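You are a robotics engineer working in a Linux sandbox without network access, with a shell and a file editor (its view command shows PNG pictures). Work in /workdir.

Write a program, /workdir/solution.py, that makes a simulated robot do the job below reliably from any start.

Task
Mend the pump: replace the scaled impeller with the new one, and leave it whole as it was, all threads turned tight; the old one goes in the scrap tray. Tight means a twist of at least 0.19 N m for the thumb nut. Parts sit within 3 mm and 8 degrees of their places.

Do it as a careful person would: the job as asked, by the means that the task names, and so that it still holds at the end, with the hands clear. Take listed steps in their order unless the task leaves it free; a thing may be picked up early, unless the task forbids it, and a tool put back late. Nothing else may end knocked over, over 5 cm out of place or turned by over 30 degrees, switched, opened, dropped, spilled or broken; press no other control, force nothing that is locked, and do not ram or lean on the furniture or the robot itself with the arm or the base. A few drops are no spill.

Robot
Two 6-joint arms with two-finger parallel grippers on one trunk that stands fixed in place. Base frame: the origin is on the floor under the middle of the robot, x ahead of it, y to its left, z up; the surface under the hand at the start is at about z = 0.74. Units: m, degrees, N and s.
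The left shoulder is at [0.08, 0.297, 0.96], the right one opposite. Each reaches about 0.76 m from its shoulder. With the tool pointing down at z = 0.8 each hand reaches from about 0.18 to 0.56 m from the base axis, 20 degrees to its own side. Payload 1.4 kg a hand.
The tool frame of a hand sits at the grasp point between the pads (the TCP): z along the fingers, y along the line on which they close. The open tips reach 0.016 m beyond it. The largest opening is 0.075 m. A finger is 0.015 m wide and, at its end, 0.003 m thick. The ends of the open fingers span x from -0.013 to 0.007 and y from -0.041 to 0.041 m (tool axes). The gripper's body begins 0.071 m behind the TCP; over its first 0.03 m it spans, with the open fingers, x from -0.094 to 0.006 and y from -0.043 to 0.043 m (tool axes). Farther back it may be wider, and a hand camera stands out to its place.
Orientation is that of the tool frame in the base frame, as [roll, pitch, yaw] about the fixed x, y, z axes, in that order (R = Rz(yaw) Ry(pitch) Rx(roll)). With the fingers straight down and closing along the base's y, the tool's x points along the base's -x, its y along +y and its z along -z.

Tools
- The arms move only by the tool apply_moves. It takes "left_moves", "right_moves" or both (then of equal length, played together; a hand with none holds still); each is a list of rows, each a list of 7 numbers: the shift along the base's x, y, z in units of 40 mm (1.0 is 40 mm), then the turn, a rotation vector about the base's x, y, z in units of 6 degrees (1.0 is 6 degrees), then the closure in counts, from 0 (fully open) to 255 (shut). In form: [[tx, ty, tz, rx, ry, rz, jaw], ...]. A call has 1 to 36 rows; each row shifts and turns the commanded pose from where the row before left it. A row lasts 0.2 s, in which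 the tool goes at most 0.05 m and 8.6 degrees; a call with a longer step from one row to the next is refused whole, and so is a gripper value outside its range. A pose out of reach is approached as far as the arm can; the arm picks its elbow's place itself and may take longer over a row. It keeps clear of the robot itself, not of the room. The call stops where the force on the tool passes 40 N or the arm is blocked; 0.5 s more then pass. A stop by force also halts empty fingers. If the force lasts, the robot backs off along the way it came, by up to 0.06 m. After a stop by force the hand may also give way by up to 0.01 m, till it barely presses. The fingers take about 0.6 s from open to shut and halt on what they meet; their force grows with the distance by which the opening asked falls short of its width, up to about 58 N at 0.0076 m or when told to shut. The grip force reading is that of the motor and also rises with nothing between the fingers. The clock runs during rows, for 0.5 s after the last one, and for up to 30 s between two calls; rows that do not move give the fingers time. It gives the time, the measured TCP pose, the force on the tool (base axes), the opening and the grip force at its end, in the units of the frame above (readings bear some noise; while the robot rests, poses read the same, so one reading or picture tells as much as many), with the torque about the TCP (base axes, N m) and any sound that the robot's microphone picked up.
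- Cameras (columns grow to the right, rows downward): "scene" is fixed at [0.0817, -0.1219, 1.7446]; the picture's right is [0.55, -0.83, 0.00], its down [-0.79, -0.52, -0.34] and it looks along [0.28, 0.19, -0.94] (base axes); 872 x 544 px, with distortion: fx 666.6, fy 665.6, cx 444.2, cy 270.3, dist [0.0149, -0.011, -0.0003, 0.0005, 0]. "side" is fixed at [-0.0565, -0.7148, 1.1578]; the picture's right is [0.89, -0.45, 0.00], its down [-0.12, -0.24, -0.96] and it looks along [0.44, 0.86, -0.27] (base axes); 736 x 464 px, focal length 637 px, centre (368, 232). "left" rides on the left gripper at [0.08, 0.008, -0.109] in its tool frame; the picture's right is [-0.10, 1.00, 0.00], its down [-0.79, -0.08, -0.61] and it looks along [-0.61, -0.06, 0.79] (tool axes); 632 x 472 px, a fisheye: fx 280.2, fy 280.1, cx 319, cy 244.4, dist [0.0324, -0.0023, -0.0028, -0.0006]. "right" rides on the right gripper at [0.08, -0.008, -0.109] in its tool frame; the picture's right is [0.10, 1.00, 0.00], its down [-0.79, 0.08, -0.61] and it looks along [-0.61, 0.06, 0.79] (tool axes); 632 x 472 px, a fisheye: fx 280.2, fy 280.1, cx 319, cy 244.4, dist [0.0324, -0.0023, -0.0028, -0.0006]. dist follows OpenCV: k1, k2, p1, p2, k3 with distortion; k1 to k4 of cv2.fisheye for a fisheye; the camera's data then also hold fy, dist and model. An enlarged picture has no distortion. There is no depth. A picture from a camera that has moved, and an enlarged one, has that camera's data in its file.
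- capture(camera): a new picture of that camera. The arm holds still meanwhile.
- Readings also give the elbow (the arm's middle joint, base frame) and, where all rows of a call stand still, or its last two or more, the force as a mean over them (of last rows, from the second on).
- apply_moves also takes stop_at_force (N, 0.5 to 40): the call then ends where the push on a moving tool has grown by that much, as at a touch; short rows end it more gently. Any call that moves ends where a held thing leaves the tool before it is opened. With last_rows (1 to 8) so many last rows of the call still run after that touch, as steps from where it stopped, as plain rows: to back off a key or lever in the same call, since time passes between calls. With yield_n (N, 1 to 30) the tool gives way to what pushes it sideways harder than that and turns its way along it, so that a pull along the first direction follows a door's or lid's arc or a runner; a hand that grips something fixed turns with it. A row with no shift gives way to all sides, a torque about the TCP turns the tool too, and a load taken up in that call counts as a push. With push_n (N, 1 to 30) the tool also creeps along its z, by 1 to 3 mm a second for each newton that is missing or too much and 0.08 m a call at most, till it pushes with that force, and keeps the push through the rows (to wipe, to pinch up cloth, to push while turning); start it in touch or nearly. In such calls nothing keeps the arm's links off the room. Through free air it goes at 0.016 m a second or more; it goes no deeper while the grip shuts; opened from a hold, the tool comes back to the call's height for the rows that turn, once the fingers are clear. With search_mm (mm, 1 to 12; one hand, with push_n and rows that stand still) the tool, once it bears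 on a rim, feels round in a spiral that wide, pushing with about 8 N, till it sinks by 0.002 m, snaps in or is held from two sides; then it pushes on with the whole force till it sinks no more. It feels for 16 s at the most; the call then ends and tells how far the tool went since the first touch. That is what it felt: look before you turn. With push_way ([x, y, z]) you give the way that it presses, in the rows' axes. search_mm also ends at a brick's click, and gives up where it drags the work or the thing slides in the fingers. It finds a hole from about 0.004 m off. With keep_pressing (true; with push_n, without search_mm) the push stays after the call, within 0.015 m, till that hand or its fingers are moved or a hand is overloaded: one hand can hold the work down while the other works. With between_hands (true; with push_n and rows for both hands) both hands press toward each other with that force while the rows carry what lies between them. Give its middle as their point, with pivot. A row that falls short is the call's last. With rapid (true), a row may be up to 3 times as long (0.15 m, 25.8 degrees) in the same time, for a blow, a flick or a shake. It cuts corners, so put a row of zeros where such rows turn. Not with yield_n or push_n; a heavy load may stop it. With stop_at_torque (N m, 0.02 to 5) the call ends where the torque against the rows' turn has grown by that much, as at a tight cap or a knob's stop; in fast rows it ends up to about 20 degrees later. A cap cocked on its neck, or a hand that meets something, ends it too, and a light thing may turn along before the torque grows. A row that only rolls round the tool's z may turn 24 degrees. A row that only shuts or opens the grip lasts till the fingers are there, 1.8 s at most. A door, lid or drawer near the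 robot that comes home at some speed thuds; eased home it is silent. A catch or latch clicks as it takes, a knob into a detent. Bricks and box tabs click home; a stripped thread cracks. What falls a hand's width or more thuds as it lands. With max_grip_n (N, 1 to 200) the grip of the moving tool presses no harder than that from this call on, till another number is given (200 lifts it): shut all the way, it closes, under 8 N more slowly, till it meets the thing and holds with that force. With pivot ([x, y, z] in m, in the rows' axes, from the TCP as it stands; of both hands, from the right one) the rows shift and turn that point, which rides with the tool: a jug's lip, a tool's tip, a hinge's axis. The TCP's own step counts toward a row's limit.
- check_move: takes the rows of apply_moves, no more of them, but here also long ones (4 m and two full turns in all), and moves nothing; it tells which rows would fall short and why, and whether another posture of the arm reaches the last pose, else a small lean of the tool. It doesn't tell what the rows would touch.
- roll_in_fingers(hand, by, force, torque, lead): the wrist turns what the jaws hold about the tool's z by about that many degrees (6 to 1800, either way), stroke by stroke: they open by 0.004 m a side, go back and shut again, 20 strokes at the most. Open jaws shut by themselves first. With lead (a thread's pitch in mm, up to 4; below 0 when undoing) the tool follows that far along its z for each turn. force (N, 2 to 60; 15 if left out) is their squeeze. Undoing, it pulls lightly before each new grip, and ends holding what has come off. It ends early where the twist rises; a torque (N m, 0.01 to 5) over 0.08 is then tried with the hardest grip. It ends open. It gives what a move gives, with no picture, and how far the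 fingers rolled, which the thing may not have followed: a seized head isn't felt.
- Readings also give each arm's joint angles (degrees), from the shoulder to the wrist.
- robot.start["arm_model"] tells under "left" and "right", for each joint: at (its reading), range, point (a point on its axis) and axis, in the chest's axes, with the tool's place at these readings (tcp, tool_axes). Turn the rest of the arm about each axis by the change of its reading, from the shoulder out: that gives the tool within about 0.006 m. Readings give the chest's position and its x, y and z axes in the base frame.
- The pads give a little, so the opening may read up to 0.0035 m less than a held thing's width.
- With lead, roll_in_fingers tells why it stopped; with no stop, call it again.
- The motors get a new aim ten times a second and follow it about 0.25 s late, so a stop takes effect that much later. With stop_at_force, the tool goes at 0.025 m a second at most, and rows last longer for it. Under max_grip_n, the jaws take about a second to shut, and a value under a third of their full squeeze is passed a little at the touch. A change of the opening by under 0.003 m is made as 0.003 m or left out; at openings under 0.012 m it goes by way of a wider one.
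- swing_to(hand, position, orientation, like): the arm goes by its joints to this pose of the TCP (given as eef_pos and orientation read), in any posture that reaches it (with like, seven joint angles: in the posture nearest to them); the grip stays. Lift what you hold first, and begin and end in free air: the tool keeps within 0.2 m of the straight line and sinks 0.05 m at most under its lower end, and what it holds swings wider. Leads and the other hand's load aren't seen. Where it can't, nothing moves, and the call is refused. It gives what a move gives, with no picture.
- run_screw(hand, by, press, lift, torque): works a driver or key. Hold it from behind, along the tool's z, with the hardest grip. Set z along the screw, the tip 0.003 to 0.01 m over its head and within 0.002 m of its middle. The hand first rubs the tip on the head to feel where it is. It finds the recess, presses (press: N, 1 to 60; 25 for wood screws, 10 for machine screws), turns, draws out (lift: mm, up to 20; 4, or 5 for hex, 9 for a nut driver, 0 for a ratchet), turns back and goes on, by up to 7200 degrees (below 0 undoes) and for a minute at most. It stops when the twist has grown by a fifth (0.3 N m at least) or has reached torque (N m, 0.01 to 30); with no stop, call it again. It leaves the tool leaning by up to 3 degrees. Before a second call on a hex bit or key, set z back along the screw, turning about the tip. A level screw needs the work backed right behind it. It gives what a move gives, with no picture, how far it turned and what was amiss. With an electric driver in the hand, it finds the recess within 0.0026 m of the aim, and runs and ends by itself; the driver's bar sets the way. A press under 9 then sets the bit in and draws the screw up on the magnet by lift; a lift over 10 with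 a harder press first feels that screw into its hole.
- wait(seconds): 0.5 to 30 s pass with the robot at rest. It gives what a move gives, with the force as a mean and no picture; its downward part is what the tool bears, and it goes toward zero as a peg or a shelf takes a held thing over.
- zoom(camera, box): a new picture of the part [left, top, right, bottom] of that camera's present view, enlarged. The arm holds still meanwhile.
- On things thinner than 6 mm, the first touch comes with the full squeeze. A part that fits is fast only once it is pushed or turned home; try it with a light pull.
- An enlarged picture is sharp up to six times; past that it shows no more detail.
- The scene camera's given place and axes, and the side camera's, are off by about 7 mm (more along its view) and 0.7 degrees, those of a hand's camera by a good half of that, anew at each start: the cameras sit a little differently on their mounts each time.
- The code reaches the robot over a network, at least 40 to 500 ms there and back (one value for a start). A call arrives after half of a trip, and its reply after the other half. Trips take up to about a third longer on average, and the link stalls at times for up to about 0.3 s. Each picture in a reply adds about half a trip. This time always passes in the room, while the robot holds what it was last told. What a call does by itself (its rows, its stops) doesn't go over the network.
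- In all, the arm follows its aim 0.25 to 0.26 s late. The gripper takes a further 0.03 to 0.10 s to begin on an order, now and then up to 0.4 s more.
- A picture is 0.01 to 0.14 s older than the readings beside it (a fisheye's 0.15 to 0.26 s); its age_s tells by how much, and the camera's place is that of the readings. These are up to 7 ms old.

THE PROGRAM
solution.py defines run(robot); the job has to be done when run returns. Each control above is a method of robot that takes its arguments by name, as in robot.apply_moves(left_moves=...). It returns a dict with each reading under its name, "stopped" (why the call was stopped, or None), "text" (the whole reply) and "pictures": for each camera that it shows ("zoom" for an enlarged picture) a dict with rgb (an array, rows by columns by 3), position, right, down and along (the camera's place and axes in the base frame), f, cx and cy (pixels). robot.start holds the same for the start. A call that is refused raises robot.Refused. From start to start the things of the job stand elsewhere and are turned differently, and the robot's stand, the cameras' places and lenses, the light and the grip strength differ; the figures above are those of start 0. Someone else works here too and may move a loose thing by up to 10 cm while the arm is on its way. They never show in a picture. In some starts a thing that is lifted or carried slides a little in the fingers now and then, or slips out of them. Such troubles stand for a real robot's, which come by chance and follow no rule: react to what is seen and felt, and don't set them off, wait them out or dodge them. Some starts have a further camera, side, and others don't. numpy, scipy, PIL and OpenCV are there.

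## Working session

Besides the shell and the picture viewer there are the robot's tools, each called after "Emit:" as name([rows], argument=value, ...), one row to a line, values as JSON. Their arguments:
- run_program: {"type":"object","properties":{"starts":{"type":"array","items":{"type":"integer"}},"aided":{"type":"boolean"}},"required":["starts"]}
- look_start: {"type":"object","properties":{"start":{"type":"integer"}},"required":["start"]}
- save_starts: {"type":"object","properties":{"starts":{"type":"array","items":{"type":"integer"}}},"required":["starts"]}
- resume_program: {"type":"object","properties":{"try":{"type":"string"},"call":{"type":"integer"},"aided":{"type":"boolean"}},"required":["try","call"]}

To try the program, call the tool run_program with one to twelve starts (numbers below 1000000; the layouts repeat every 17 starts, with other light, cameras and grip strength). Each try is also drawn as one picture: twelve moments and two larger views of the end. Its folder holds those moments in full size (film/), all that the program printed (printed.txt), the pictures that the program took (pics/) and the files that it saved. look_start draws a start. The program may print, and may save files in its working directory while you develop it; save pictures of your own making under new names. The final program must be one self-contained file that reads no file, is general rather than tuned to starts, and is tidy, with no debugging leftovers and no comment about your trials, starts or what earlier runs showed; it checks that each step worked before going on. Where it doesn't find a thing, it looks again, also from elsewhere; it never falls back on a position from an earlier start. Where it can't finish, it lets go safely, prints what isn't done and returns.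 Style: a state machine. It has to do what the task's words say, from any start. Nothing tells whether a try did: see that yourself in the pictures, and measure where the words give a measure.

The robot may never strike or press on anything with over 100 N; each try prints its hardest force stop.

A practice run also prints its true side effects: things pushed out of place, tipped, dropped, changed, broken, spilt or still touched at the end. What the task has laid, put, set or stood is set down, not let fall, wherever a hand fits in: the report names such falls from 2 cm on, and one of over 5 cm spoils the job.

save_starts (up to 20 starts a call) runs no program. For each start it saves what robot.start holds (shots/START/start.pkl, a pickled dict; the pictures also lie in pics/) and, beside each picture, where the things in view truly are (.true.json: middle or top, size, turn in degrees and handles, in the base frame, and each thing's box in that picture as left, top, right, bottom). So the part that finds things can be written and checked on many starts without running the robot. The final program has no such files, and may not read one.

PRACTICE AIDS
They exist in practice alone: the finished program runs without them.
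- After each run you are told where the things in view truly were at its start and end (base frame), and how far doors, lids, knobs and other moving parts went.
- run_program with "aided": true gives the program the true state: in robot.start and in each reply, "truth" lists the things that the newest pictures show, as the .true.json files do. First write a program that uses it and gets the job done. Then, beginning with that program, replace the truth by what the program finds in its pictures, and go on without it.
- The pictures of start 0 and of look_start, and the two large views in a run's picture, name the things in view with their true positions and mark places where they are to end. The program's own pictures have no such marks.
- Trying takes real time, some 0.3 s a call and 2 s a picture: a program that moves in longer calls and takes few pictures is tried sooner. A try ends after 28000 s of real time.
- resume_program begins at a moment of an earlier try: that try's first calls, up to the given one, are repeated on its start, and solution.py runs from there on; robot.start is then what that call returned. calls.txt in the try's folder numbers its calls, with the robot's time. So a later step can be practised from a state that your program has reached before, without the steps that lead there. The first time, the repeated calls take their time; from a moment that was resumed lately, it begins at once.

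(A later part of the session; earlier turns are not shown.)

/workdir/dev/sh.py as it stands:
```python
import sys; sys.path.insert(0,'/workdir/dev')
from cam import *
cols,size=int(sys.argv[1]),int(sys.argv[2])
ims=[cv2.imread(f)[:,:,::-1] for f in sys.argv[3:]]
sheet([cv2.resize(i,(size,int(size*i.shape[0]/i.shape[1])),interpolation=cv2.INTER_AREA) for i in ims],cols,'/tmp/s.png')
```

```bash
            spread, guesses = np.r_[4 * MM, 4 * MM, 2 * MM, tilt, tilt, 5 * DEG], [part.frame]
        fit = Fit(None)
        for guess in guesses:
            if fit.score < SURE:
                fit = max(fit, refine(view, part, guess, spread, others, not part.mounted), key=SCORE)
        if fit.score < SURE and not (part.mounted and fit.score > FITS):
            fit = max(fit, identify(view, part, part.frame[:3, 3], 16 * MM, self.world, self.camera.body()), key=SCORE)
        if fit.score < FITS:
            part.frame = None
            raise Trouble(f"the {part.name} is not where it was")
        part.frame = part.last_seen = fit.frame

    def check_hold(self):
        """Measures how the part sits in the fingers."""
        part, tool = self.part, self.tool
        view = self.camera.look(apply(self.carried, Z * part.shape.height / 2), part.shape.radius + 18 * MM)
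        fingers, spread = gripper(tool, self.width), np.repeat([1.5 * MM, 2 * DEG], 3)
        fit = refine(view, part, self.carried, spread, fingers)
        if fit.score < SURE:
            fit = max(fit, refine(view, part, self.carried, 5 * spread, fingers, True), key=SCORE)
        if fit.score < 0.6:
            raise Trouble(f"the {part.name} cannot be made out in the fingers")
        self.hold = inverse(tool) @ fit.frame
        return view

    def is_bare(self, goal):
        """Whether the bench under a goal looks free. What is in the way goes into the bench's map."""
        radius = self.part.shape.radius + 10 * MM
        view = self.camera.look(goal[:3, 3], radius + 10 * MM)
        points = grid(goal[:3, 3] * (1, 1, 0), radius, 3 * MM)
        points = points[norm(points[:, :2] - goal[:2, 3]) < radius]
        bodies = self.camera.body() + self.world.bodies()
        hidden = [np.isfinite(cast(bodies, view.eye, unit(points + shift - view.eye))[0])
                  for shift in np.c_[around(4) * 6 * MM, np.zeros(4)]]
        pixels = view.project(points)
        taken = (~np.any(hidden, axis=0) & view.contains(pixels)
                 & (sample(view.share("white") + view.share("brass") + view.share("red"), pixels) > 0.6))
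        if taken.sum() >= 8:
            self.world.bench.block(points[taken])
        return taken.sum() < 8

    # ------------------------------------------------------------ handling

    def holds(self, grip):
        return abs(self.width + 1.2 * MM - grip.width) < 3.5 * MM

    def take_hold(self, part, grip):
        """Notes that the shut fingers have the part, which they have centred between them."""
        self.hold = inverse(self.tool) @ part.frame
        self.hold[1, 3] -= apply(self.hold, Z * grip.height)[1]
        self.part, self.grip, part.holder = part, grip, self

    def let_go(self):
        """Opens the fingers and notes where the part is left."""
        part = self.part
        part.frame = part.last_seen = self.carried
        self.part = part.holder = None
        self.set_jaw(self.grip.opening)

    def rise(self):
        self.move(shifted(self.tool, Z * HOVER))

    def pick(self, part, grip, tool):
        """Closes the fingers on a part. Gives False if it lies otherwise than was planned for."""
        planned = part.frame
        self.go(shifted(tool, Z * HOVER), grip.opening)
        if part.mounted:
            self.sight()
        self.spot(part)
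        change = difference(part.frame, planned)
        change[5] *= bool(grip.turn_by) or lean(planned) > 10 * DEG
        if norm(change[:3]) > 8 * MM or norm(change[3:]) > 12 * DEG:
            return False
        tool = min(grip.tools(part.frame), key=lambda option: norm(difference(option, tool)[3:]))
        self.move(shifted(tool, Z * 12 * MM))
        for _ in range(3):
            self.move(tool)
            miss = tip_of(tool) - tip_of(self.tool)
            if norm(miss) < 2 * MM:
                break
        self.set_jaw(0, max_grip_n=FULL_GRIP)
        if not self.holds(grip):
            raise Trouble(f"the fingers did not close on the {part.name}")
        self.take_hold(part, grip)
        return True

    def carry(self, frame, free=True, step=25 * MM):
        self.move(frame @ inverse(self.hold), free, step)

    def set_down(self, goal):
        """Lowers the part until it stops following the arm, and lets go."""
        self.carry(shifted(goal, Z * 8 * MM))
        for depth in (3 * MM, 6 * MM, 9 * MM):
            self.carry(shifted(goal, -Z * depth), free=False, step=5 * MM)
            if self.carried[2, 3] > goal[2, 3] - depth + 2 * MM:
                break
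        self.let_go()
        self.rise()

    def pull_off(self):
        """Draws the part off its shaft with a straight and growing pull."""
        start = tip_of(self.tool)[2]
        for force in range(10, 38, 3):
            self.send([self.aim + self.bias + self.lead_for(Z * force)] * 2)
            if tip_of(self.tool)[2] > start + 27 * MM:
                self.aim = self.angles.copy()
                return
        self.send([self.aim + self.bias])
        self.let_go()
        raise Trouble("the impeller does not come off its shaft")

    def press(self, goal, force):
        """Pushes the part straight down toward its goal, and eases off again."""
        self.aim = self.route([goal @ inverse(self.hold)])[0]
        shares = [0.2, 0.4, 0.6, 0.7, 0.8, 0.9, 1, 1, 1, 0.7, 0.4, 0.1, 0]
        self.send([self.aim + self.bias + self.lead_for(-Z * force * share) for share in shares])
        self.way = np.zeros(6)

    def insert(self, goal):
        """Lowers the part onto its stud or shaft. A try that lands on the end of it is made anew."""
        part = self.part
        mouth = shifted(goal, Z * (part.entry - goal[2, 3]))
        offsets = np.c_[np.vstack([np.zeros((2, 2)), around(5) * 1.3 * MM]), np.zeros(7)]
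        for offset in offsets:
            self.carry(shifted(mouth, Z * 18 * MM))
            self.carry(shifted(mouth, Z * 4 * MM + offset))
            self.sight()
            self.check_hold()
            if abs(self.carried[2, 3] - part.entry - 4 * MM) > 3 * MM or lean(self.carried) > 3 * DEG:
                continue
            lever = STUD_Y * MM if part is self.world.housing else 5 * MM * bool(part.shape.period)
            lowering = self.align(self.hold[:3, 3], mouth[:3, 3] + offset, facing(mouth @ inverse(self.hold)), lever)
            self.send([self.ordered + np.eye(6)[1] * (lowering + 1.1 * DEG)])
            self.aim = self.angles.copy()
            if self.carried[2, 3] < part.entry - 2 * MM:
                return
        raise Trouble(f"the {part.name} does not go on")

    # ------------------------------------------------------------ thumb nuts

    def sweep(self, nut, pitch):
        """The widest range of yaws through which the hand can turn a nut."""
        grip, bearing = nut.shape.grips[0], self.bearing(nut.seat[:3, 3])
        ends = []
        for way in (-1, 1):
            angles, end = None, bearing
            for yaw in bearing + way * np.arange(0, 86, 8.5) * DEG:
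                angles = self.reach(grip.tool(nut.frame, yaw, pitch), angles)
                if angles is None or angles[2] < 22 * DEG:
                    break
                end = yaw
            ends.append(end)
        return ends

    def arc(self, nut, pitch, end, step, rise=0.0):
        """Orders that swing the hand about a nut's stud to the yaw end."""
        start, grip = facing(self.tool), nut.shape.grips[0]
        count = int(abs(end - start) / step) + 1
        foot = np.r_[nut.seat[:2, 3], nut.frame[2, 3]]
        return self.orders_for(self.route([grip.tool(pose(foot + Z * rise * share), start + share * (end - start), pitch)
                                           for share in np.arange(1, count + 1) / count]))

    def stroke(self, nut, pitch, first, last, squeeze, push=0.0):
        """Opens, swings to the yaw first, grips the nut and turns it to the yaw last."""
        grip = nut.shape.grips[0]
        orders = [self.ordered] + self.arc(nut, pitch, first, 20 * DEG)
        jaws = [jaw_for(grip.opening)] * (len(orders) + 1) + [jaw_for(0)]
        self.send(orders + orders[-1:] * 2, jaws, rapid=True, max_grip_n=squeeze)
        if not self.holds(grip):
            nut.frame = None
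            raise Trouble("the fingers did not close on the thumb nut")
        rise = np.clip(nut.frame[2, 3] + (last - first) / (2 * np.pi) * THREAD_PITCH,
                       nut.seat[2, 3], NUT_ON_THREAD) - nut.frame[2, 3]
        orders = self.arc(nut, pitch, last, 17 * DEG, rise)
        self.send([order + self.lead_for(-Z * push) for order in orders], rapid=True)
        nut.frame = shifted(nut.frame, Z * rise)

    def approach_nut(self, nut, pitch, yaw):
        grip = nut.shape.grips[0]
        self.go(shifted(grip.tool(nut.frame, yaw, pitch), Z * 25 * MM), grip.opening)
        self.sight()
        self.spot(nut)
        if not nut.mounted:
            raise Trouble("the thumb nut is not on its stud")
        self.move(grip.tool(nut.frame, yaw, pitch))

    def unscrew(self, nut, pitch, low, high):
        """Turns a nut up its thread until a light pull takes it along."""
        self.approach_nut(nut, pitch, low)
        for count in range(1, int(12 * 2 * np.pi / (high - low))):
            self.stroke(nut, pitch, low, high, FULL_GRIP)
            if nut.frame[2, 3] > NUT_ON_THREAD - 1.5 * MM:
                self.take_hold(nut, nut.shape.grips[0])
                start = self.tool
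                self.move(shifted(start, Z * 12 * MM), free=False, step=6 * MM)
                if self.tool[2, 3] > start[2, 3] + 7 * MM:
                    return
                self.part = nut.holder = None
            if count % 5 == 0:
                self.spot(nut)
        raise Trouble("the thumb nut does not come off")

    def screw_down(self, nut, pitch, low, high):
        """Turns a nut down until the fingers slip on it at a twist that is well over tight."""
        self.approach_nut(nut, pitch, high)
        squeeze, near_seat = RUNNING_GRIP, 0
        for count in range(1, int(12 * 2 * np.pi / (high - low))):
            near_seat += nut.seated
            if nut.seated:
                squeeze = TIGHTENING_GRIP + 5 * max(0, near_seat - 5)
            self.stroke(nut, pitch, high, low, squeeze, 3 * (nut.frame[2, 3] > NUT_ON_THREAD - 1.2 * MM))
            twist = self.twist
            if twist > 0.23 or count % 5 == 0:
                self.spot(nut)
            if twist > TIGHT_TWIST and nut.seated:
                break
        self.set_jaw(nut.shape.grips[0].opening, max_grip_n=FULL_GRIP)
        self.rise()
        self.sight()
        self.spot(nut)
        return twist > TIGHT_TWIST and nut.seated
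EOF
cat > src/h_job.py <<'EOF'

# ---------------------------------------------------------------- the job

class State(Enum):
    FIND_PUMP = auto()
    FIND_PARTS = auto()
    UNSCREW_NUT = auto()
    LIFT_HOUSING = auto()
    SCRAP_OLD = auto()
    FIT_NEW = auto()
    FIT_HOUSING = auto()
    START_NUT = auto()
    TIGHTEN_NUT = auto()
    INSPECT = auto()
    RECOVER = auto()
    DONE = auto()


class Job:
    """The state machine. Which state comes next follows from where the parts are."""

    RELAY = 7.0     # the cost of putting a part down on the way, to take it anew
    PATIENCE = 40   # how many steps beyond the plan may be spent

    def __init__(self, robot):
        self.robot, self.world = robot, World()
        self.scene = Camera(robot, "scene")
        self.hands = [Hand(robot, name, self.world) for name in ("left", "right")]
        self.active = None
        self.pump_found = self.inspected = False
        self.to_tighten = []
        self.state, self.steps = State.FIND_PUMP, 0
        self.handlers = {
            State.FIND_PUMP: self.find_pump, State.FIND_PARTS: self.find_parts,
            State.UNSCREW_NUT: self.unscrew_nut, State.LIFT_HOUSING: self.lift_housing,
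            State.SCRAP_OLD: self.scrap_old, State.FIT_NEW: self.fit_new, State.FIT_HOUSING: self.fit_housing,
            State.START_NUT: self.start_nut, State.TIGHTEN_NUT: self.tighten_nut,
            State.INSPECT: self.inspect, State.RECOVER: self.recover}

    def run(self):
        while self.state is not State.DONE and self.steps < 15 + self.PATIENCE:
            self.step()
        self.finish()

    def step(self):
        self.steps += 1
        try:
            self.handlers[self.state]()
            self.state = self.next_state()
        except (Trouble, self.robot.Refused) as trouble:
            print(f"{self.state.name}: {trouble}")
            self.state = State.RECOVER

    def next_state(self):
        world = self.world
        if not self.pump_found:
            return State.FIND_PUMP
        if any(part.frame is None for part in world.parts):
            return State.FIND_PARTS
        if not (world.new.seated and world.scrapped):
            if not world.new.seated and any(nut.mounted or nut.holder for nut in world.nuts):
                return State.UNSCREW_NUT
            if not world.new.seated and (world.housing.mounted or world.housing.holder):
                return State.LIFT_HOUSING
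            return State.FIT_NEW if world.scrapped or world.new.holder else State.SCRAP_OLD
        if not world.housing.seated:
            return State.FIT_HOUSING
        if any(nut.mounted for nut in self.to_tighten):
            return State.TIGHTEN_NUT
        if not all(nut.mounted for nut in world.nuts):
            return State.START_NUT
        return State.DONE if self.inspected else State.INSPECT

    # ------------------------------------------------------------ looking round

    def use(self, hand):
        """Makes a hand the one that works, with the other out of its way."""
        for other in self.hands:
            if other is not hand:
                other.park()
        self.active = hand
        if self.pump_found and not hand.calibrated and not hand.part:
            hand.calibrate()
        return hand

    def cameras(self):
        """The scene camera with both arms out of its view, and then the hands' cameras from several places."""
        for hand in self.hands:
            hand.park()
        yield self.scene
        for place in ((0.27, 0.12, 0.2, -25, 5), (0.30, 0.28, 0.2, 10, 15), (0.40, 0.18, 0.2, -80, 10)):
            for hand in self.hands:
                if not hand.part:
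                    self.use(hand).go(hand.station(*place), WIDEST)
                    yield hand.camera

    def find_pump(self):
        places = grid((0.42, 0, BENCH_HEIGHT), (0.2, 0.35), 12 * MM)
        spread = np.r_[8 * MM, 8 * MM, 6 * MM, 0.7 * DEG, 0.7 * DEG, 8 * DEG]
        for camera in self.cameras():
            guesses = search(camera.overview(), WHOLE_PUMP, turns_of(np.eye(4), 2 * np.pi, 20 * DEG),
                             places, 12 * MM, camera.body())[:4]
            if not guesses:
                continue
            view = camera.look(guesses[0][:3, 3] + Z * 70 * MM, 130 * MM)
            fit = max((locate(view, WHOLE_PUMP, guess, spread, camera.body(), rough=True) for guess in guesses), key=SCORE)
            if fit.score > FITS:
                base = inverse(upright(np.r_[fit.frame[:2, 3], BENCH_HEIGHT], heading(fit.frame)))
                self.scene.frame = (inverse(fit.frame) if camera is self.scene else base) @ self.scene.frame
                for hand in self.hands:
                    hand.calibration.base = base
                self.pump_found = True
                return
        raise Trouble("the pump is not to be seen")

    def find_parts(self):
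        """Looks for every part whose place is not known, and maps the bench."""
        world = self.world
        for camera in self.cameras():
            view = camera.overview()
            for part in world.parts:
                if part.frame is None:
                    self.find(part, camera, view)
            if camera is self.scene:
                world.bench = BenchMap(view, world.bodies())
            if all(part.frame is not None for part in world.parts):
                return
        raise Trouble("a part is not to be seen")

    def find(self, part, camera, view):
        world, shape = self.world, part.shape
        step = max(4 * MM, shape.radius / 6)
        places = world.surface(grid((-0.06, 0, 0), (0.26, 0.45), step), part)
        others = world.bodies([part]) + camera.body()
        places = places[gaps([body for body in world.loose_bodies([part]) if body[0] is part.solids], places + Z * 8 * MM) > 0]
        guesses = search(view, part.solids, shape.turns(np.eye(4), 2 * step), places, step, others, count=4)
        guesses = apart(guesses, 20 * MM)[:4] + ([] if part.last_seen is None else [part.last_seen])
        best = Fit(None)
        for guess in guesses:
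            if best.score < SURE:
                centre, radius = guess[:3, 3], 10 * MM + shape.radius / 2
                close = camera.look(centre + Z * shape.height / 2, shape.radius + 2 * radius)
                best = max(best, identify(close, part, centre, radius, world, camera.body()), key=SCORE)
        if best.score > FITS:
            part.frame = part.last_seen = best.frame

    # ------------------------------------------------------------ moving parts

    def goals_on_bench(self, part, penalty=0.0):
        return [(penalty + 0.3 * rank, upright(spot, yaw)) for rank, spot in enumerate(self.world.spots(part))
                for yaw in np.arange(24) * 15 * DEG]

    def goals_in_tray(self):
        return [(0, self.world.tray.frame @ upright(Z * TRAY_FLOOR * MM, yaw)) for yaw in np.arange(24) * 15 * DEG]

    def goals_on_seat(self, part):
        return [(0, part.seat @ upright((0, 0, 0), yaw))
                for yaw in np.arange(0, 2 * np.pi - 0.01, part.shape.period or 15 * DEG)]

    def take(self, part, goals):
        """Picks a part up with the hand and the grip that serve best for one of its goals."""
        while not part.holder:
            options = [(hand.awkwardness(tool) + 0.5 * (hand is not self.active), hand, grip, tool)
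                       for grip in part.shape.grips for tool in grip.tools(part.frame) for hand in self.hands]
            best, limit = None, 40.0
            for bound, hand, grip, tool in sorted(options, key=lambda option: option[0]):
                if bound >= limit:
                    break
                cost = hand.strain(tool, part, grip) + 0.5 * (hand is not self.active)
                if cost < limit:
                    goal, rest = hand.best_goal(part, grip, inverse(tool) @ part.frame, goals, limit - cost)
                    if goal is not None:
                        best, limit = (hand, grip, tool), cost + rest
            if best is None:
                raise Trouble(f"there is no way to take the {part.name}")
            hand, grip, tool = best
            tight = part.mounted and part.shape.grips is IMPELLER_GRIPS
            if self.use(hand).pick(part, grip, tool) and tight:
                hand.pull_off()
        return part.holder

    def bring(self, part, goals):
        """Carries a part to just above the best of its goals. Gives the hand and that goal."""
        hand = self.take(part, goals)
        goal = hand.best_goal(part, hand.grip, hand.hold, goals)[0]
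        if goal is None:
            raise Trouble(f"there is no place to which to bring the {part.name}")
        height = part.entry + 20 * MM if self.on_seat(part, goal) else goal[2, 3] + HOVER
        hand.go(shifted(goal, Z * (height - goal[2, 3])) @ inverse(hand.hold))
        hand.check_hold()
        return hand, goal

    @staticmethod
    def on_seat(part, goal):
        return norm(goal[:3, 3] - part.seat[:3, 3]) < MM

    def set_aside(self, hand, goal):
        part = hand.part
        if hand.is_bare(goal):
            hand.set_down(goal)
            hand.spot(part)

    def fit(self, part, force):
        """Puts a part on its stud or shaft and pushes it down. Gives the hand, or None if it got only half way."""
        if part.mounted:
            hand = self.take_in_place(part)
            goal = part.seat @ upright((0, 0, 0), heading(part.frame) - part.yaw_miss)
        else:
            hand, goal = self.bring(part, self.goals_on_seat(part) + self.relay(part))
            if not self.on_seat(part, goal):
                return self.set_aside(hand, goal)
            hand.sight()
            hand.insert(goal)
        if part in self.world.nuts:
            goal = shifted(goal, Z * (NUT_ON_THREAD - goal[2, 3]))
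        if part is self.world.housing:
            hand.carry(goal, free=False, step=4 * MM)
        hand.press(goal, force)
        hand.let_go()
        hand.rise()
        hand.sight()
        hand.spot(part)
        return hand

    def relay(self, part):
        return self.goals_on_bench(part, self.RELAY + 0.1 * self.steps)

    def plan_strokes(self, nut):
        """The hand, its pitch and the range of yaws that serve best for turning a nut."""
        options = []
        for hand in self.hands:
            for pitch in np.array([15, 20, 25, 30]) * DEG:
                low, high = hand.sweep(nut, pitch)
                if high - low > 60 * DEG:
                    cost = hand.strain(nut.shape.grips[0].tool(nut.frame, (low + high) / 2, pitch), nut, nut.shape.grips[0])
                    cost += (np.pi - high + low) / (25 * DEG) + 0.5 * (hand is not self.active)
                    options.append((cost, hand, pitch, low, high))
        if not options:
            raise Trouble("a thumb nut is out of reach")
        return min(options, key=lambda option: option[0])[1:]

    # ------------------------------------------------------------ the states

    def unscrew_nut(self):
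        nut = max(self.world.nuts, key=lambda nut: (bool(nut.holder), nut.mounted))
        if nut.mounted:
            hand, *strokes = self.plan_strokes(nut)
            self.use(hand).unscrew(nut, *strokes)
        self.set_aside(*self.bring(nut, self.goals_on_bench(nut)))

    def lift_housing(self):
        housing = self.world.housing
        self.set_aside(*self.bring(housing, self.goals_on_bench(housing)))

    def scrap_old(self):
        old, tray = self.world.old, self.world.tray
        hand, goal = self.bring(old, self.goals_in_tray() + self.relay(old))
        if norm((goal - tray.frame)[:2, 3]) > MM:
            return self.set_aside(hand, goal)
        before = tray.frame
        hand.spot(tray)
        if norm((tray.frame - before)[:2, 3]) < 15 * MM:
            hand.set_down(shifted(goal, (tray.frame - before)[:3, 3]))
            hand.spot(old)

    def fit_new(self):
        self.fit(self.world.new, 33)

    def fit_housing(self):
        self.fit(self.world.housing, 18)

    def start_nut(self):
        nut = max(self.world.nuts, key=lambda nut: (bool(nut.holder), not nut.mounted))
        self.to_tighten = [nut] + [other for other in self.world.nuts if other is not nut]
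        self.fit(nut, 5)

    def tighten_nut(self):
        nut = next(nut for nut in self.to_tighten if nut.mounted)
        hand, *strokes = self.plan_strokes(nut)
        if not self.use(hand).screw_down(nut, *strokes):
            raise Trouble("the thumb nut does not get tight")
        self.to_tighten.remove(nut)

    def inspect(self):
        self.inspected = True

    def recover(self):
        """Sorts out what the hand has after a trouble, and gets it clear."""
        hand = self.active
        if hand is None:
            return
        if hand.part and not hand.holds(hand.grip):
            part = hand.part
            part.last_seen, part.frame = hand.carried, None
            hand.part = part.holder = None
        if not hand.part:
            hand.set_jaw(max(hand.width + 12 * MM, 35 * MM), max_grip_n=FULL_GRIP)

    def finish(self):
        for hand in self.hands:
            hand.park()


def run(robot):
    Job(robot).run()
EOF
cat > dev/build.py <<'EOF'
"""build.py final -> solution.py from src;  build.py dev [checkpoint] [until] -> traced stub"""
import sys,glob
if sys.argv[1]=='final':
    open('/workdir/solution.py','w').write('\n'.join(open(f).read() for f in sorted(glob.glob('/workdir/src/[a-z]_*.py'))))
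else:
    import time,os,shutil
    snap=f'/workdir/dev/snap/{int(time.time())}'; os.makedirs(snap)
    for f in glob.glob('/workdir/src/[a-z]_*.py'): shutil.copy(f,snap)
    ck=repr(sys.argv[2]) if len(sys.argv)>2 and sys.argv[2]!='-' else None; until=sys.argv[3] if len(sys.argv)>3 else 'None'
    open('/workdir/solution.py','w').write(f"import sys,os; sys.path.insert(0,'/workdir/dev'); os.environ['SRC']='{snap}'\nimport trace_job\ndef run(robot): trace_job.run(robot,{ck},{until})\n")
EOF
cat > dev/lib.py <<'EOF'
import sys,glob,os,pickle,time
sys.path.insert(0,'/workdir/dev')
for _f in sorted(glob.glob(os.environ.get('SRC','/workdir/src')+'/[a-z]_*.py')): exec(compile(open(_f).read(),_f,'exec'))
from cam import sheet, load
np.set_printoptions(precision=2,suppress=True,linewidth=200,legacy='1.25')
U=np.array([1e3]*3+[180/np.pi]*3)
def overlay(view,bodies,others=(),sc=1,im=None,col=(0,255,0)):
    im=cv2.resize(view.picture['rgb'],None,fx=sc,fy=sc,interpolation=cv2.INTER_CUBIC) if im is None else im
    for k,(s,F) in enumerate(bodies):
        e=model_edges(view,s,F,[b for j,b in enumerate(bodies) if j!=k]+list(others),3)
        for u,v in e.pixels*sc-.5: cv2.circle(im,(int(u*16),int(v*16)),12,col,-1,cv2.LINE_AA,4)
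    return im
def benches(start): return {c:View(p,camera_pose(p)).bench_colour(BENCH_POINTS) for c,p in start['pictures'].items() if c!='side'}
def loadp(path): return pickle.load(open(path,'rb'))
def mm(v): return np.round(np.asarray(v)*1e3,1)
def dg(v): return np.round(np.degrees(v),1)
def shot(name,rgb): cv2.imwrite(name+'.jpg',rgb[:,:,::-1],[1,88])
EOF
cat > dev/trace_job.py <<'EOF'
"""Runs the job with logging (dev.txt), overlays (ov/) and checkpoints (ck/STEP_cCALL.pkl)."""
import lib, io, functools, traceback
from lib import *
class Tap:
    def __init__(s,robot): s.r=robot; s.start=robot.start; s.calls=0; s.log=[]; s.Refused=robot.Refused; s.t=0
    def __getstate__(s): return dict(start=s.start,calls=s.calls,log=[],t=s.t)
    def __setstate__(s,d): s.__dict__.update(d)
    def attach(s,robot): s.r=robot; s.Refused=robot.Refused
    def __getattr__(s,name):
        if name.startswith('_') or name=='r': raise AttributeError(name)
        def call(**kw):
            rep=getattr(s.r,name)(**kw); s.calls+=1; s.t=rep.get('t',s.t)
            s.log.append((s.calls,name,kw,{k:v for k,v in rep.items() if k!='pictures'}))
            if rep.get('stopped') or rep.get('heard'): log('   !!',rep.get('stopped'),rep.get('heard'))
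            return rep
        return call
CONST={n:getattr(lib,n) for n in ('NUT','HOUSING','OLD_IMPELLER','NEW_IMPELLER','STAND','TRAY')}
CONST.update({n+'.solids':c.solids for n,c in list(CONST.items()) if isinstance(c,Shape)})
CONST.update({f'{n}.g{k}':g for n,c in list(CONST.items()) if isinstance(c,Shape) for k,g in enumerate(c.grips)})
class P(pickle.Pickler):
    def persistent_id(s,o): return next((n for n,c in CONST.items() if c is o),None)
class Un(pickle.Unpickler):
    def persistent_load(s,n): return CONST[n]
def restore(path): return Un(open(path,'rb')).load()
LOG=None; TAP=None; LAST={}
def log(*a):
    if LOG: print(f'c{TAP.calls} t{TAP.t:.0f}',*a,file=LOG,flush=True)
def fr(F): return 'None' if F is None else f'{mm(F[:3,3])} lean {dg(lean(F))} yaw {dg(heading(F))}'
def hs(h): return f"tip {mm(tip_of(h.tool))} yaw {dg(facing(h.tool))} p {dg(pitch_of(h.tool))} w {mm(h.width)} F {np.round(h.reply[h.name+'_force'],0)}"
def after(owner,name,report):
    f=getattr(owner,name)
    @functools.wraps(f)
    def g(*a,**k):
        pre=(a[0].tool if isinstance(a[0],Arm) else None); t0=time.process_time()
        try: r=f(*a,**k)
        except Trouble as e:
            if name in('spot','check_hold','pick','insert'): report(pre,'TROUBLE',*a,**k)
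            raise
        LAST['cpu']=time.process_time()-t0; report(pre,r,*a,**k); return r
    setattr(owner,name,g)
def picture(tag):
    best=LAST.pop('best',None)
    if best and LOG:
        v,s,f,o=best
        try: shot(f'ov/{TAP.calls:04d}_{tag}',overlay(v,[(s,f.frame)],o))
        except Exception: pass
        return f'score {f.score:.2f} n {f.points:.0f}'
    return ''
def on_locate(pre,f,view,solids,guess,spread,others=(),*a,**k):
    b=LAST.get('best')
    if b is None or b[0] is not view or f.score>b[2].score: LAST['best']=(view,solids,f,others)
def install():
    after(lib,'locate',on_locate)
    after(lib,'locate_fingers',lambda pre,f,*a:log('  fingers',round(f.score,2),mm(f.frame[:3,3])))
    after(Hand,'sight',lambda pre,r,h:log('  sight',h.name[0],r,picture('sight'),np.round(difference(h.tool@pose(TIP),pre@pose(TIP))*U,1)))
    after(Hand,'spot',lambda pre,r,h,p:log('  spot',p.name,r or '',picture('spot'),fr(p.frame)))
    after(Hand,'check_hold',lambda pre,r,h:log('  hold',r if isinstance(r,str) else '',picture('hold'),fr(h.carried),'rel',mm(apply(h.hold,Z*h.grip.height))))
    after(Hand,'is_bare',lambda pre,r,h,g:log('  bare',r,mm(g[:2,3])))
    after(Hand,'pick',lambda pre,r,h,p,g,t:log('  pick',h.name[0],p.name,r,hs(h),'plan',mm(tip_of(t))))
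    after(Hand,'align',lambda pre,r,h,*a:log('  align',fr(h.carried)))
    after(Hand,'insert',lambda pre,r,h,g:log('  insert',r or '',fr(h.carried),hs(h)))
    after(Hand,'press',lambda pre,r,h,g,f:log('  press',fr(h.carried),hs(h)))
    after(Hand,'pull_off',lambda pre,r,h:log('  pulled',fr(h.carried),hs(h)))
    after(Hand,'let_go',lambda pre,r,h:log('  let_go',fr(pre@h.hold),hs(h)))
    after(Hand,'stroke',lambda pre,r,h,n,p,a,b,s,*x:log('  stroke',h.name[0],f'z {mm(n.frame[2,3])} grip {s} tz {h.twist}',hs(h)))
    after(Job,'plan_strokes',lambda pre,r,j,n:log('  strokes',r[0].name,dg(np.array(r[1:])),f"cpu {LAST['cpu']:.1f}"))
    after(Job,'find',lambda pre,r,j,p,c,v:log('  find',p.name,c.name,picture('find'),fr(p.frame),f"cpu {LAST['cpu']:.1f}"))
    after(Job,'find_pump',lambda pre,r,j:log('  pump',picture('pump'),fr(inverse(j.hands[0].calibration.base))))
def run(real,ck=None,until=None):
    global LOG,TAP
    os.makedirs('ov',exist_ok=True); os.makedirs('ck',exist_ok=True); LOG=open('dev.txt','a'); install()
    if ck: job=restore(ck); TAP=job.robot; TAP.attach(real)
    else: TAP=Tap(real); job=Job(TAP)
    step=Job.step
    class Halt(Exception): pass
    def traced(j):
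        P(open(f'ck/{j.steps:02d}_c{TAP.calls}.pkl','wb')).dump(j)
        if until is not None and j.steps>=until: raise Halt
        log(f'STEP {j.steps}',j.state.name,f'cpu {time.process_time():.0f}'); step(j)
    Job.step=traced
    lib.print=lambda *a:(log('PRINT',*a),print(*a))
    try: job.run(); log('END',job.state.name,f'cpu {time.process_time():.0f}')
    except Halt: pass
    except Exception: log(traceback.format_exc()); raise
    finally: pickle.dump(TAP.log,open('calls.pkl','wb'))
EOF
python dev/build.py dev - 5; cd dev; python -c "import trace_job; trace_job.install()"; grep -h -o '"name": "scaled impeller"[^}]*"yaw": [-0-9.]*' /workdir/shots/*/pics/*scene*.true.json | grep -o 'yaw.*' | sort | uniq -c; python - <<'EOF'
import json,glob
print([ [t['yaw'] for t in (lambda d:d['things'] if 'things' in d else d)(json.load(open(f))) if t['name']=='scaled impeller'] for f in glob.glob('/workdir/shots/*/**/*scene*.true.json',recursive=True)])
EOF
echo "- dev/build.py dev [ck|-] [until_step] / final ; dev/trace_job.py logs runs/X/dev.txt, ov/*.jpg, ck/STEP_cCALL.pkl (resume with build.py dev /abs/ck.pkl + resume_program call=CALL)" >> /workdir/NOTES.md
```

```text
     17 yaw": -90.0
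[[-90.0], [-90.0], [-90.0], [-90.0], [-90.0], [-90.0], [-90.0], [-90.0], [-90.0], [-90.0], [-90.0], [-90.0], [-90.0], [-90.0], [-90.0], [-90.0], [-90.0]]
```

Emit:
run_program(starts=[1,3])

```text
start 1: the program ran to its end; ended at 289 s after 122 calls; force stops 0; side effects: pump nut1 is still touched; picture: runs/022_start1/film.png
truly, at the start (base frame, m): new impeller middle [0.522, -0.301, 0.752], turned -95.0 degrees; pump housing middle [0.446, -0.105, 0.851], turned -90.0 degrees; thumb nut middle [0.46, -0.051, 0.864], turned -90.0 degrees; thumb nut middle [0.46, -0.159, 0.864], turned -90.0 degrees; scaled impeller middle [0.46, -0.105, 0.839], turned -90.0 degrees; pump scrap top [0.491, 0.042, 0.744], turned -110.0 degrees; bearing ring middle [0.495, 0.2, 0.746], turned 90.0 degrees; red plug middle [0.239, -0.424, 0.748], turned 0.0 degrees; blue plug middle [0.327, -0.434, 0.748], turned 0.0 degrees; short spray arm middle [0.56, 0.277, 0.753], turned -1.0 degrees; yellow plug middle [0.195, -0.454, 0.748], turned 0.0 degrees; strainer basket middle [0.575, 0.192, 0.767], turned -65.0 degrees; green plug middle [0.371, -0.449, 0.748], turned 0.0 degrees; white plug middle [0.283, -0.469, 0.748], turned 0.0 degrees; scrap tray middle [0.491, 0.042, 0.752], turned -110.0 degrees; filter cylinder middle [0.665, 0.195, 0.774], turned -90.0 degrees
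truly, at the end (base frame, m): new impeller middle [0.522, -0.301, 0.752], turned -95.0 degrees; pump housing middle [0.446, -0.105, 0.851], turned -90.0 degrees; thumb nut middle [0.338, 0.007, 0.748], turned 48.0 degrees; thumb nut middle [0.461, -0.16, 0.876], turned -44.0 degrees; scaled impeller middle [0.46, -0.105, 0.839], turned -90.0 degrees; pump scrap top [0.491, 0.042, 0.744], turned -110.0 degrees; scrap tray middle [0.491, 0.042, 0.752], turned -110.0 degrees; leaflet middle [0.715, -0.182, 0.873], turned -77.0 degrees; green plug middle [0.371, -0.449, 0.748], turned 0.0 degrees; blue plug middle [0.327, -0.434, 0.748], turned 0.0 degrees; red plug middle [0.239, -0.424, 0.748], turned 0.0 degrees; white plug middle [0.283, -0.469, 0.748], turned 0.0 degrees; bearing ring middle [0.495, 0.2, 0.746], turned 90.0 degrees; strainer basket middle [0.575, 0.192, 0.767], turned -65.0 degrees; yellow plug middle [0.195, -0.454, 0.748], turned 0.0 degrees; filter cylinder middle [0.665, 0.195, 0.774], turned -90.0 degrees
UNSCREW_NUT: there is no place to which to bring the thumb nut

start 3: the program ran to its end; ended at 70 s after 22 calls; force stops 0; side effects: none; picture: runs/022_start3/film.png
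truly, at the start (base frame, m): new impeller middle [0.36, -0.129, 0.752], turned -86.0 degrees; pump housing middle [0.446, -0.055, 0.851], turned -90.0 degrees; thumb nut middle [0.46, -0.001, 0.864], turned -90.0 degrees; thumb nut middle [0.46, -0.109, 0.864], turned -90.0 degrees; scaled impeller middle [0.46, -0.055, 0.839], turned -90.0 degrees; pump scrap top [0.46, 0.113, 0.744], turned -92.0 degrees; scrap tray middle [0.46, 0.113, 0.752], turned -92.0 degrees; red plug middle [0.239, -0.374, 0.748], turned 0.0 degrees; blue plug middle [0.327, -0.384, 0.748], turned 0.0 degrees; green plug middle [0.371, -0.399, 0.748], turned 0.0 degrees; white plug middle [0.283, -0.419, 0.748], turned 0.0 degrees; yellow plug middle [0.195, -0.404, 0.748], turned 0.0 degrees; bearing ring middle [0.495, 0.25, 0.746], turned 90.0 degrees; strainer basket middle [0.575, 0.242, 0.767], turned -65.0 degrees
truly, at the end (base frame, m): new impeller middle [0.36, -0.129, 0.752], turned -86.0 degrees; pump housing middle [0.446, -0.055, 0.851], turned -90.0 degrees; thumb nut middle [0.46, -0.001, 0.864], turned -90.0 degrees; thumb nut middle [0.46, -0.109, 0.864], turned -90.0 degrees; pump scrap top [0.46, 0.113, 0.744], turned -92.0 degrees; scrap tray middle [0.46, 0.113, 0.752], turned -92.0 degrees; white plug middle [0.283, -0.419, 0.748], turned 0.0 degrees; yellow plug middle [0.195, -0.404, 0.748], turned 0.0 degrees; red plug middle [0.239, -0.374, 0.748], turned 0.0 degrees; blue plug middle [0.327, -0.384, 0.748], turned 0.0 degrees; green plug middle [0.371, -0.399, 0.748], turned 0.0 degrees; leaflet middle [0.722, -0.083, 0.873], turned -96.0 degrees; bearing ring middle [0.495, 0.25, 0.746], turned 90.0 degrees; strainer basket middle [0.575, 0.242, 0.767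], turned -65.0 degrees; filter cylinder middle [0.665, 0.245, 0.774], turned -90.0 degrees; short spray arm middle [0.56, 0.327, 0.753], turned -1.0 degrees
UNSCREW_NUT: a pose is out of reach
UNSCREW_NUT: a pose is out of reach
```

```bash
cd /workdir; cut -c1-170 runs/022_start1/dev.txt; echo; cut -c1-170 runs/022_start3/dev.txt
```

```text
c0 t0 STEP 0 FIND_PUMP cpu 1
c4 t5   pump score 0.93 n 741 [ 458.1 -101.7  740. ] lean 0.0 yaw -0.5
c4 t5 STEP 1 FIND_PARTS cpu 4
c9 t5   find scrap tray scene score 0.47 n 127 None cpu 2.9
c10 t5   find new impeller scene score 0.91 n 221 [  61.9 -196.4   -1. ] lean 0.3 yaw -4.6 cpu 2.6
c15 t25   fingers 0.98 [-0.  -2.5  4.3]
c17 t28   sight l True score 0.89 n 446 [ 0.2  0.4  3.5  0.4 -2.2 -1. ]
c19 t31   sight l True score 0.93 n 437 [-0.6 -0.5 -0.6 -0.   0.2 -0.1]
c25 t34   find scrap tray left score 0.22 n 28 None cpu 2.9
c31 t49   fingers 0.99 [ 2.4  0.9 -0.4]
c33 t52   sight r True score 0.90 n 468 [-1.6  1.6  0.9 -0.3  0.3  0.8]
c35 t56   sight r True score 0.92 n 438 [ 0.8 -0.9 -0.2 -0.   0.3 -0.2]
c37 t60   sight r True score 0.95 n 402 [ 0.7 -0.9  0.  -0.1  0.1 -0.2]
c40 t63   find scrap tray right score 0.87 n 76 [ 29.6 146.9  -0.2] lean 0.6 yaw 70.4 cpu 0.9
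c40 t63 STEP 2 UNSCREW_NUT cpu 17
c40 t63   strokes right [ 25.  -52.2 117.8] cpu 0.4
c42 t69   sight r True score 0.92 n 377 [ 0.9 -0.2  0.5 -0.1 -0.  -0.1]
c43 t69   spot thumb nut  score 0.85 n 128 [  0.4  53.6 115.6] lean 0.3 yaw 0.0
c46 t76   stroke r z 116.1 grip 200 tz -0.12 tip [ -1.1  53.7 117.2] yaw 117.5 p 24.9 w 24.4 F [-15.  -6.  -3.]
c48 t83   stroke r z 116.6 grip 200 tz -0.11 tip [ -1.5  55.  119.6] yaw 117.9 p 25.3 w 24.8 F [-12.  -4.   0.]
c50 t90   stroke r z 117.0 grip 200 tz -0.1 tip [ -1.5  55.3 120. ] yaw 117.9 p 25.3 w 24.6 F [-1.  1.  0.]
c52 t97   stroke r z 117.5 grip 200 tz -0.08 tip [ -1.9  55.9 120.6] yaw 117.6 p 25.5 w 24.4 F [-10.  -2.   0.]
c54 t104   stroke r z 118.0 grip 200 tz -0.12 tip [ -1.8  55.7 121.1] yaw 117.6 p 25.6 w 24.8 F [-4. -1. -0.]
c55 t104   spot thumb nut  score 0.89 n 82 [ -0.2  52.9 119. ] lean 0.2 yaw -0.0
c57 t112   stroke r z 119.5 grip 200 tz -0.12 tip [ -1.5  55.9 122.9] yaw 117.7 p 25.5 w 24.6 F [-1.  0. -0.]
c59 t120   stroke r z 119.9 grip 200 tz -0.12 tip [ -1.6  55.1 122.3] yaw 117.7 p 25.3 w 24.4 F [-15.  -4.  -0.]
c61 t127   stroke r z 120.4 grip 200 tz -0.11 tip [ -2.1  55.8 122.4] yaw 117.5 p 25.3 w 24.8 F [-10.  -3.   1.]
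c63 t134   stroke r z 120.9 grip 200 tz -0.09 tip [ -2.1  55.7 124.4] yaw 117.7 p 25.5 w 24.6 F [-10.  -2.   0.]
c66 t142   stroke r z 121.4 grip 200 tz -0.1 tip [ -1.9  55.4 124.3] yaw 117.0 p 25.4 w 24.4 F [-10.  -3.   1.]
c68 t144   spot thumb nut  score 0.93 n 79 [ -1.   52.1 122.7] lean 0.2 yaw -0.0
c70 t151   stroke r z 122.2 grip 200 tz -0.09 tip [ -1.9  55.5 126.3] yaw 117.2 p 25.5 w 24.8 F [-11.  -3.   0.]
c73 t160   stroke r z 122.2 grip 200 tz -0.16 tip [ -2.   55.9 126.5] yaw 117.4 p 25.5 w 24.6 F [-10.  -3.   0.]
c76 t168   stroke r z 122.2 grip 200 tz -0.06 tip [ -1.9  55.6 126.1] yaw 117.9 p 25.5 w 24.4 F [-12.  -5.   0.]
c79 t175   stroke r z 122.2 grip 200 tz -0.11 tip [ -1.7  55.1 126. ] yaw 117.9 p 25.4 w 24.8 F [-12.  -4.   1.]
c82 t181   hold  score 0.91 n 82 [-123.3  111.    41.9] lean 0.5 yaw -75.2 rel [-0.  -0.1  8.6]
c83 t181   bare True [-120.  115.]
c86 t186   let_go [-121.4  113.6    0.1] lean 0.4 yaw -74.9 tip [-119.5  115.8    3.9] yaw 43.1 p 24.5 w 37.8 F [ 0. -0.  1.]
c88 t187   spot thumb nut  score 0.95 n 127 [-121.7  114.5    1.1] lean 0.6 yaw -74.9
c88 t187 STEP 3 UNSCREW_NUT cpu 20
c88 t187   strokes right [ 15.  -64.6 105.4] cpu 0.3
c90 t193   sight r True score 0.89 n 464 [-0.2  1.2 -0.1  0.   0.2 -0.1]
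c91 t193   spot thumb nut  score 0.92 n 124 [ -0.2 -53.6 116.1] lean 0.8 yaw 0.0
c94 t200   stroke r z 116.6 grip 200 tz -0.12 tip [ -0.7 -51.4 122.8] yaw 105.4 p 15.8 w 24.8 F [-12.  -2.  -1.]
c96 t207   stroke r z 117.0 grip 200 tz -0.11 tip [ -0.5 -52.3 121.1] yaw 105.4 p 15.5 w 24.6 F [-7. -2.  0.]
c98 t214   stroke r z 117.5 grip 200 tz -0.12 tip [ -0.5 -53.  120.7] yaw 105.7 p 15.1 w 24.4 F [-11.  -3.  -0.]
c100 t220   stroke r z 118.0 grip 200 tz -0.1 tip [ -0.7 -52.7 121.7] yaw 105.4 p 15.1 w 24.8 F [-7. -0.  0.]
c102 t228   stroke r z 118.4 grip 200 tz -0.12 tip [ -0.6 -52.4 121.3] yaw 105.2 p 15.2 w 24.6 F [-9. -2.  1.]
c103 t228   spot thumb nut  score 0.85 n 85 [ -0.1 -54.2 118.2] lean 0.3 yaw -0.0
c105 t236   stroke r z 118.7 grip 200 tz -0.09 tip [ -0.4 -52.5 122.1] yaw 105.2 p 15.3 w 24.4 F [-2.  0.  0.]
c107 t242   stroke r z 119.1 grip 200 tz -0.12 tip [ -0.3 -53.3 122.3] yaw 105.6 p 14.9 w 24.8 F [-12.  -2.   0.]
c109 t250   stroke r z 119.6 grip 200 tz -0.11 tip [  0.1 -53.6 122.5] yaw 105.4 p 15.0 w 24.6 F [-1.  0.  1.]
c111 t257   stroke r z 120.1 grip 200 tz -0.13 tip [ -0.4 -52.8 122.3] yaw 105.4 p 15.2 w 24.6 F [-12.  -2.  -0.]
c113 t264   stroke r z 120.6 grip 200 tz -0.09 tip [ -0.  -53.3 123. ] yaw 105.6 p 14.8 w 24.8 F [-12.  -2.  -1.]
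c114 t264   spot thumb nut  score 0.81 n 85 [  0.3 -54.3 120. ] lean 0.2 yaw 0.0
c116 t272   stroke r z 120.5 grip 200 tz -0.11 tip [ -0.3 -53.4 122.7] yaw 105.6 p 14.8 w 24.4 F [-12.  -2.   0.]
c118 t280   stroke r z 120.9 grip 200 tz -0.13 tip [ -0.5 -53.2 122.8] yaw 105.6 p 14.8 w 24.4 F [-10.  -2.   0.]
c121 t288   stroke r z 121.4 grip 200 tz -0.09 tip [ -0.4 -53.1 123.2] yaw 105.5 p 15.0 w 24.8 F [-8. -2.  0.]
c122 t289 PRINT UNSCREW_NUT: there is no place to which to bring the thumb nut
c122 t289 STEP 4 RECOVER cpu 23

c0 t0 STEP 0 FIND_PUMP cpu 0
c4 t6   pump score 0.95 n 770 [461.8 -54.6 740. ] lean 0.0 yaw -0.1
c4 t6 STEP 1 FIND_PARTS cpu 4
c6 t6   find scrap tray scene score 0.98 n 124 [ -1.  168.5  -1.9] lean 2.2 yaw -2.0 cpu 1.0
c10 t6   find new impeller scene score 0.65 n 144 [-100.   -74.8   -2.5] lean 0.2 yaw 87.0 cpu 33.0
c10 t6 STEP 2 UNSCREW_NUT cpu 39
c10 t6   strokes left [  20.  -121.7   48.3] cpu 0.4
c15 t57   fingers 0.98 [-0.2  2.3  0. ]
c17 t60   sight l True score 0.85 n 469 [ 6.9  4.8 -1.7  2.5 -0.7 -2.7]
c19 t64   sight l True score 0.90 n 430 [-0.2 -0.6 -0.7  0.  -0.1 -0. ]
c21 t68   sight l True score 0.96 n 369 [-0.2  0.6 -0.7  0.2  0.2  0.1]
c21 t68 PRINT UNSCREW_NUT: a pose is out of reach
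c21 t68 STEP 3 RECOVER cpu 41
c22 t70 STEP 4 UNSCREW_NUT cpu 41
c22 t70   strokes left [  15.  -121.7   48.3] cpu 0.4
c22 t70 PRINT UNSCREW_NUT: a pose is out of reach
```

```bash
cd /workdir/runs; ls 022_start1/pics | head -20 | tr '\n' ' '; ls 022_start3/pics | grep png | tr '\n' ' '; python ../dev/sh.py 4 450 022_start1/pics/00[5-9]_*.png 022_start3/pics/0{07,08,09,10}_*.png 022_start1/ov/0040*.jpg 022_start3/ov/0010*.jpg
```

```text
000_left.json 000_left.png 000_right.json 000_right.png 000_scene.json 000_scene.png 000_side.json 000_side.png 004_scene.json 004_scene.png 005_zoom.json 005_zoom.png 006_scene.json 006_scene.png 007_zoom.json 007_zoom.png 008_zoom.json 008_zoom.png 009_zoom.json 009_zoom.png 000_left.png 000_right.png 000_scene.png 000_side.png 004_scene.png 005_zoom.png 006_scene.png 007_zoom.png 008_zoom.png 009_zoom.png 011_zoom.png 013_zoom.png 018_zoom.png 020_zoom.png 023_zoom.png 025_zoom.png 028_zoom.png [ WARN:0@0.529] global loadsave.cpp:275 findDecoder imread_('022_start3/pics/010_*.png'): can't open/read file: check file path/integrity
Traceback (most recent call last):
  File "/workdir/runs/../dev/sh.py", line 4, in <module>
    ims=[cv2.imread(f)[:,:,::-1] for f in sys.argv[3:]]
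         ~~~~~~~~~~~~~^^^^^^^^^^
TypeError: 'NoneType' object is not subscriptable
```

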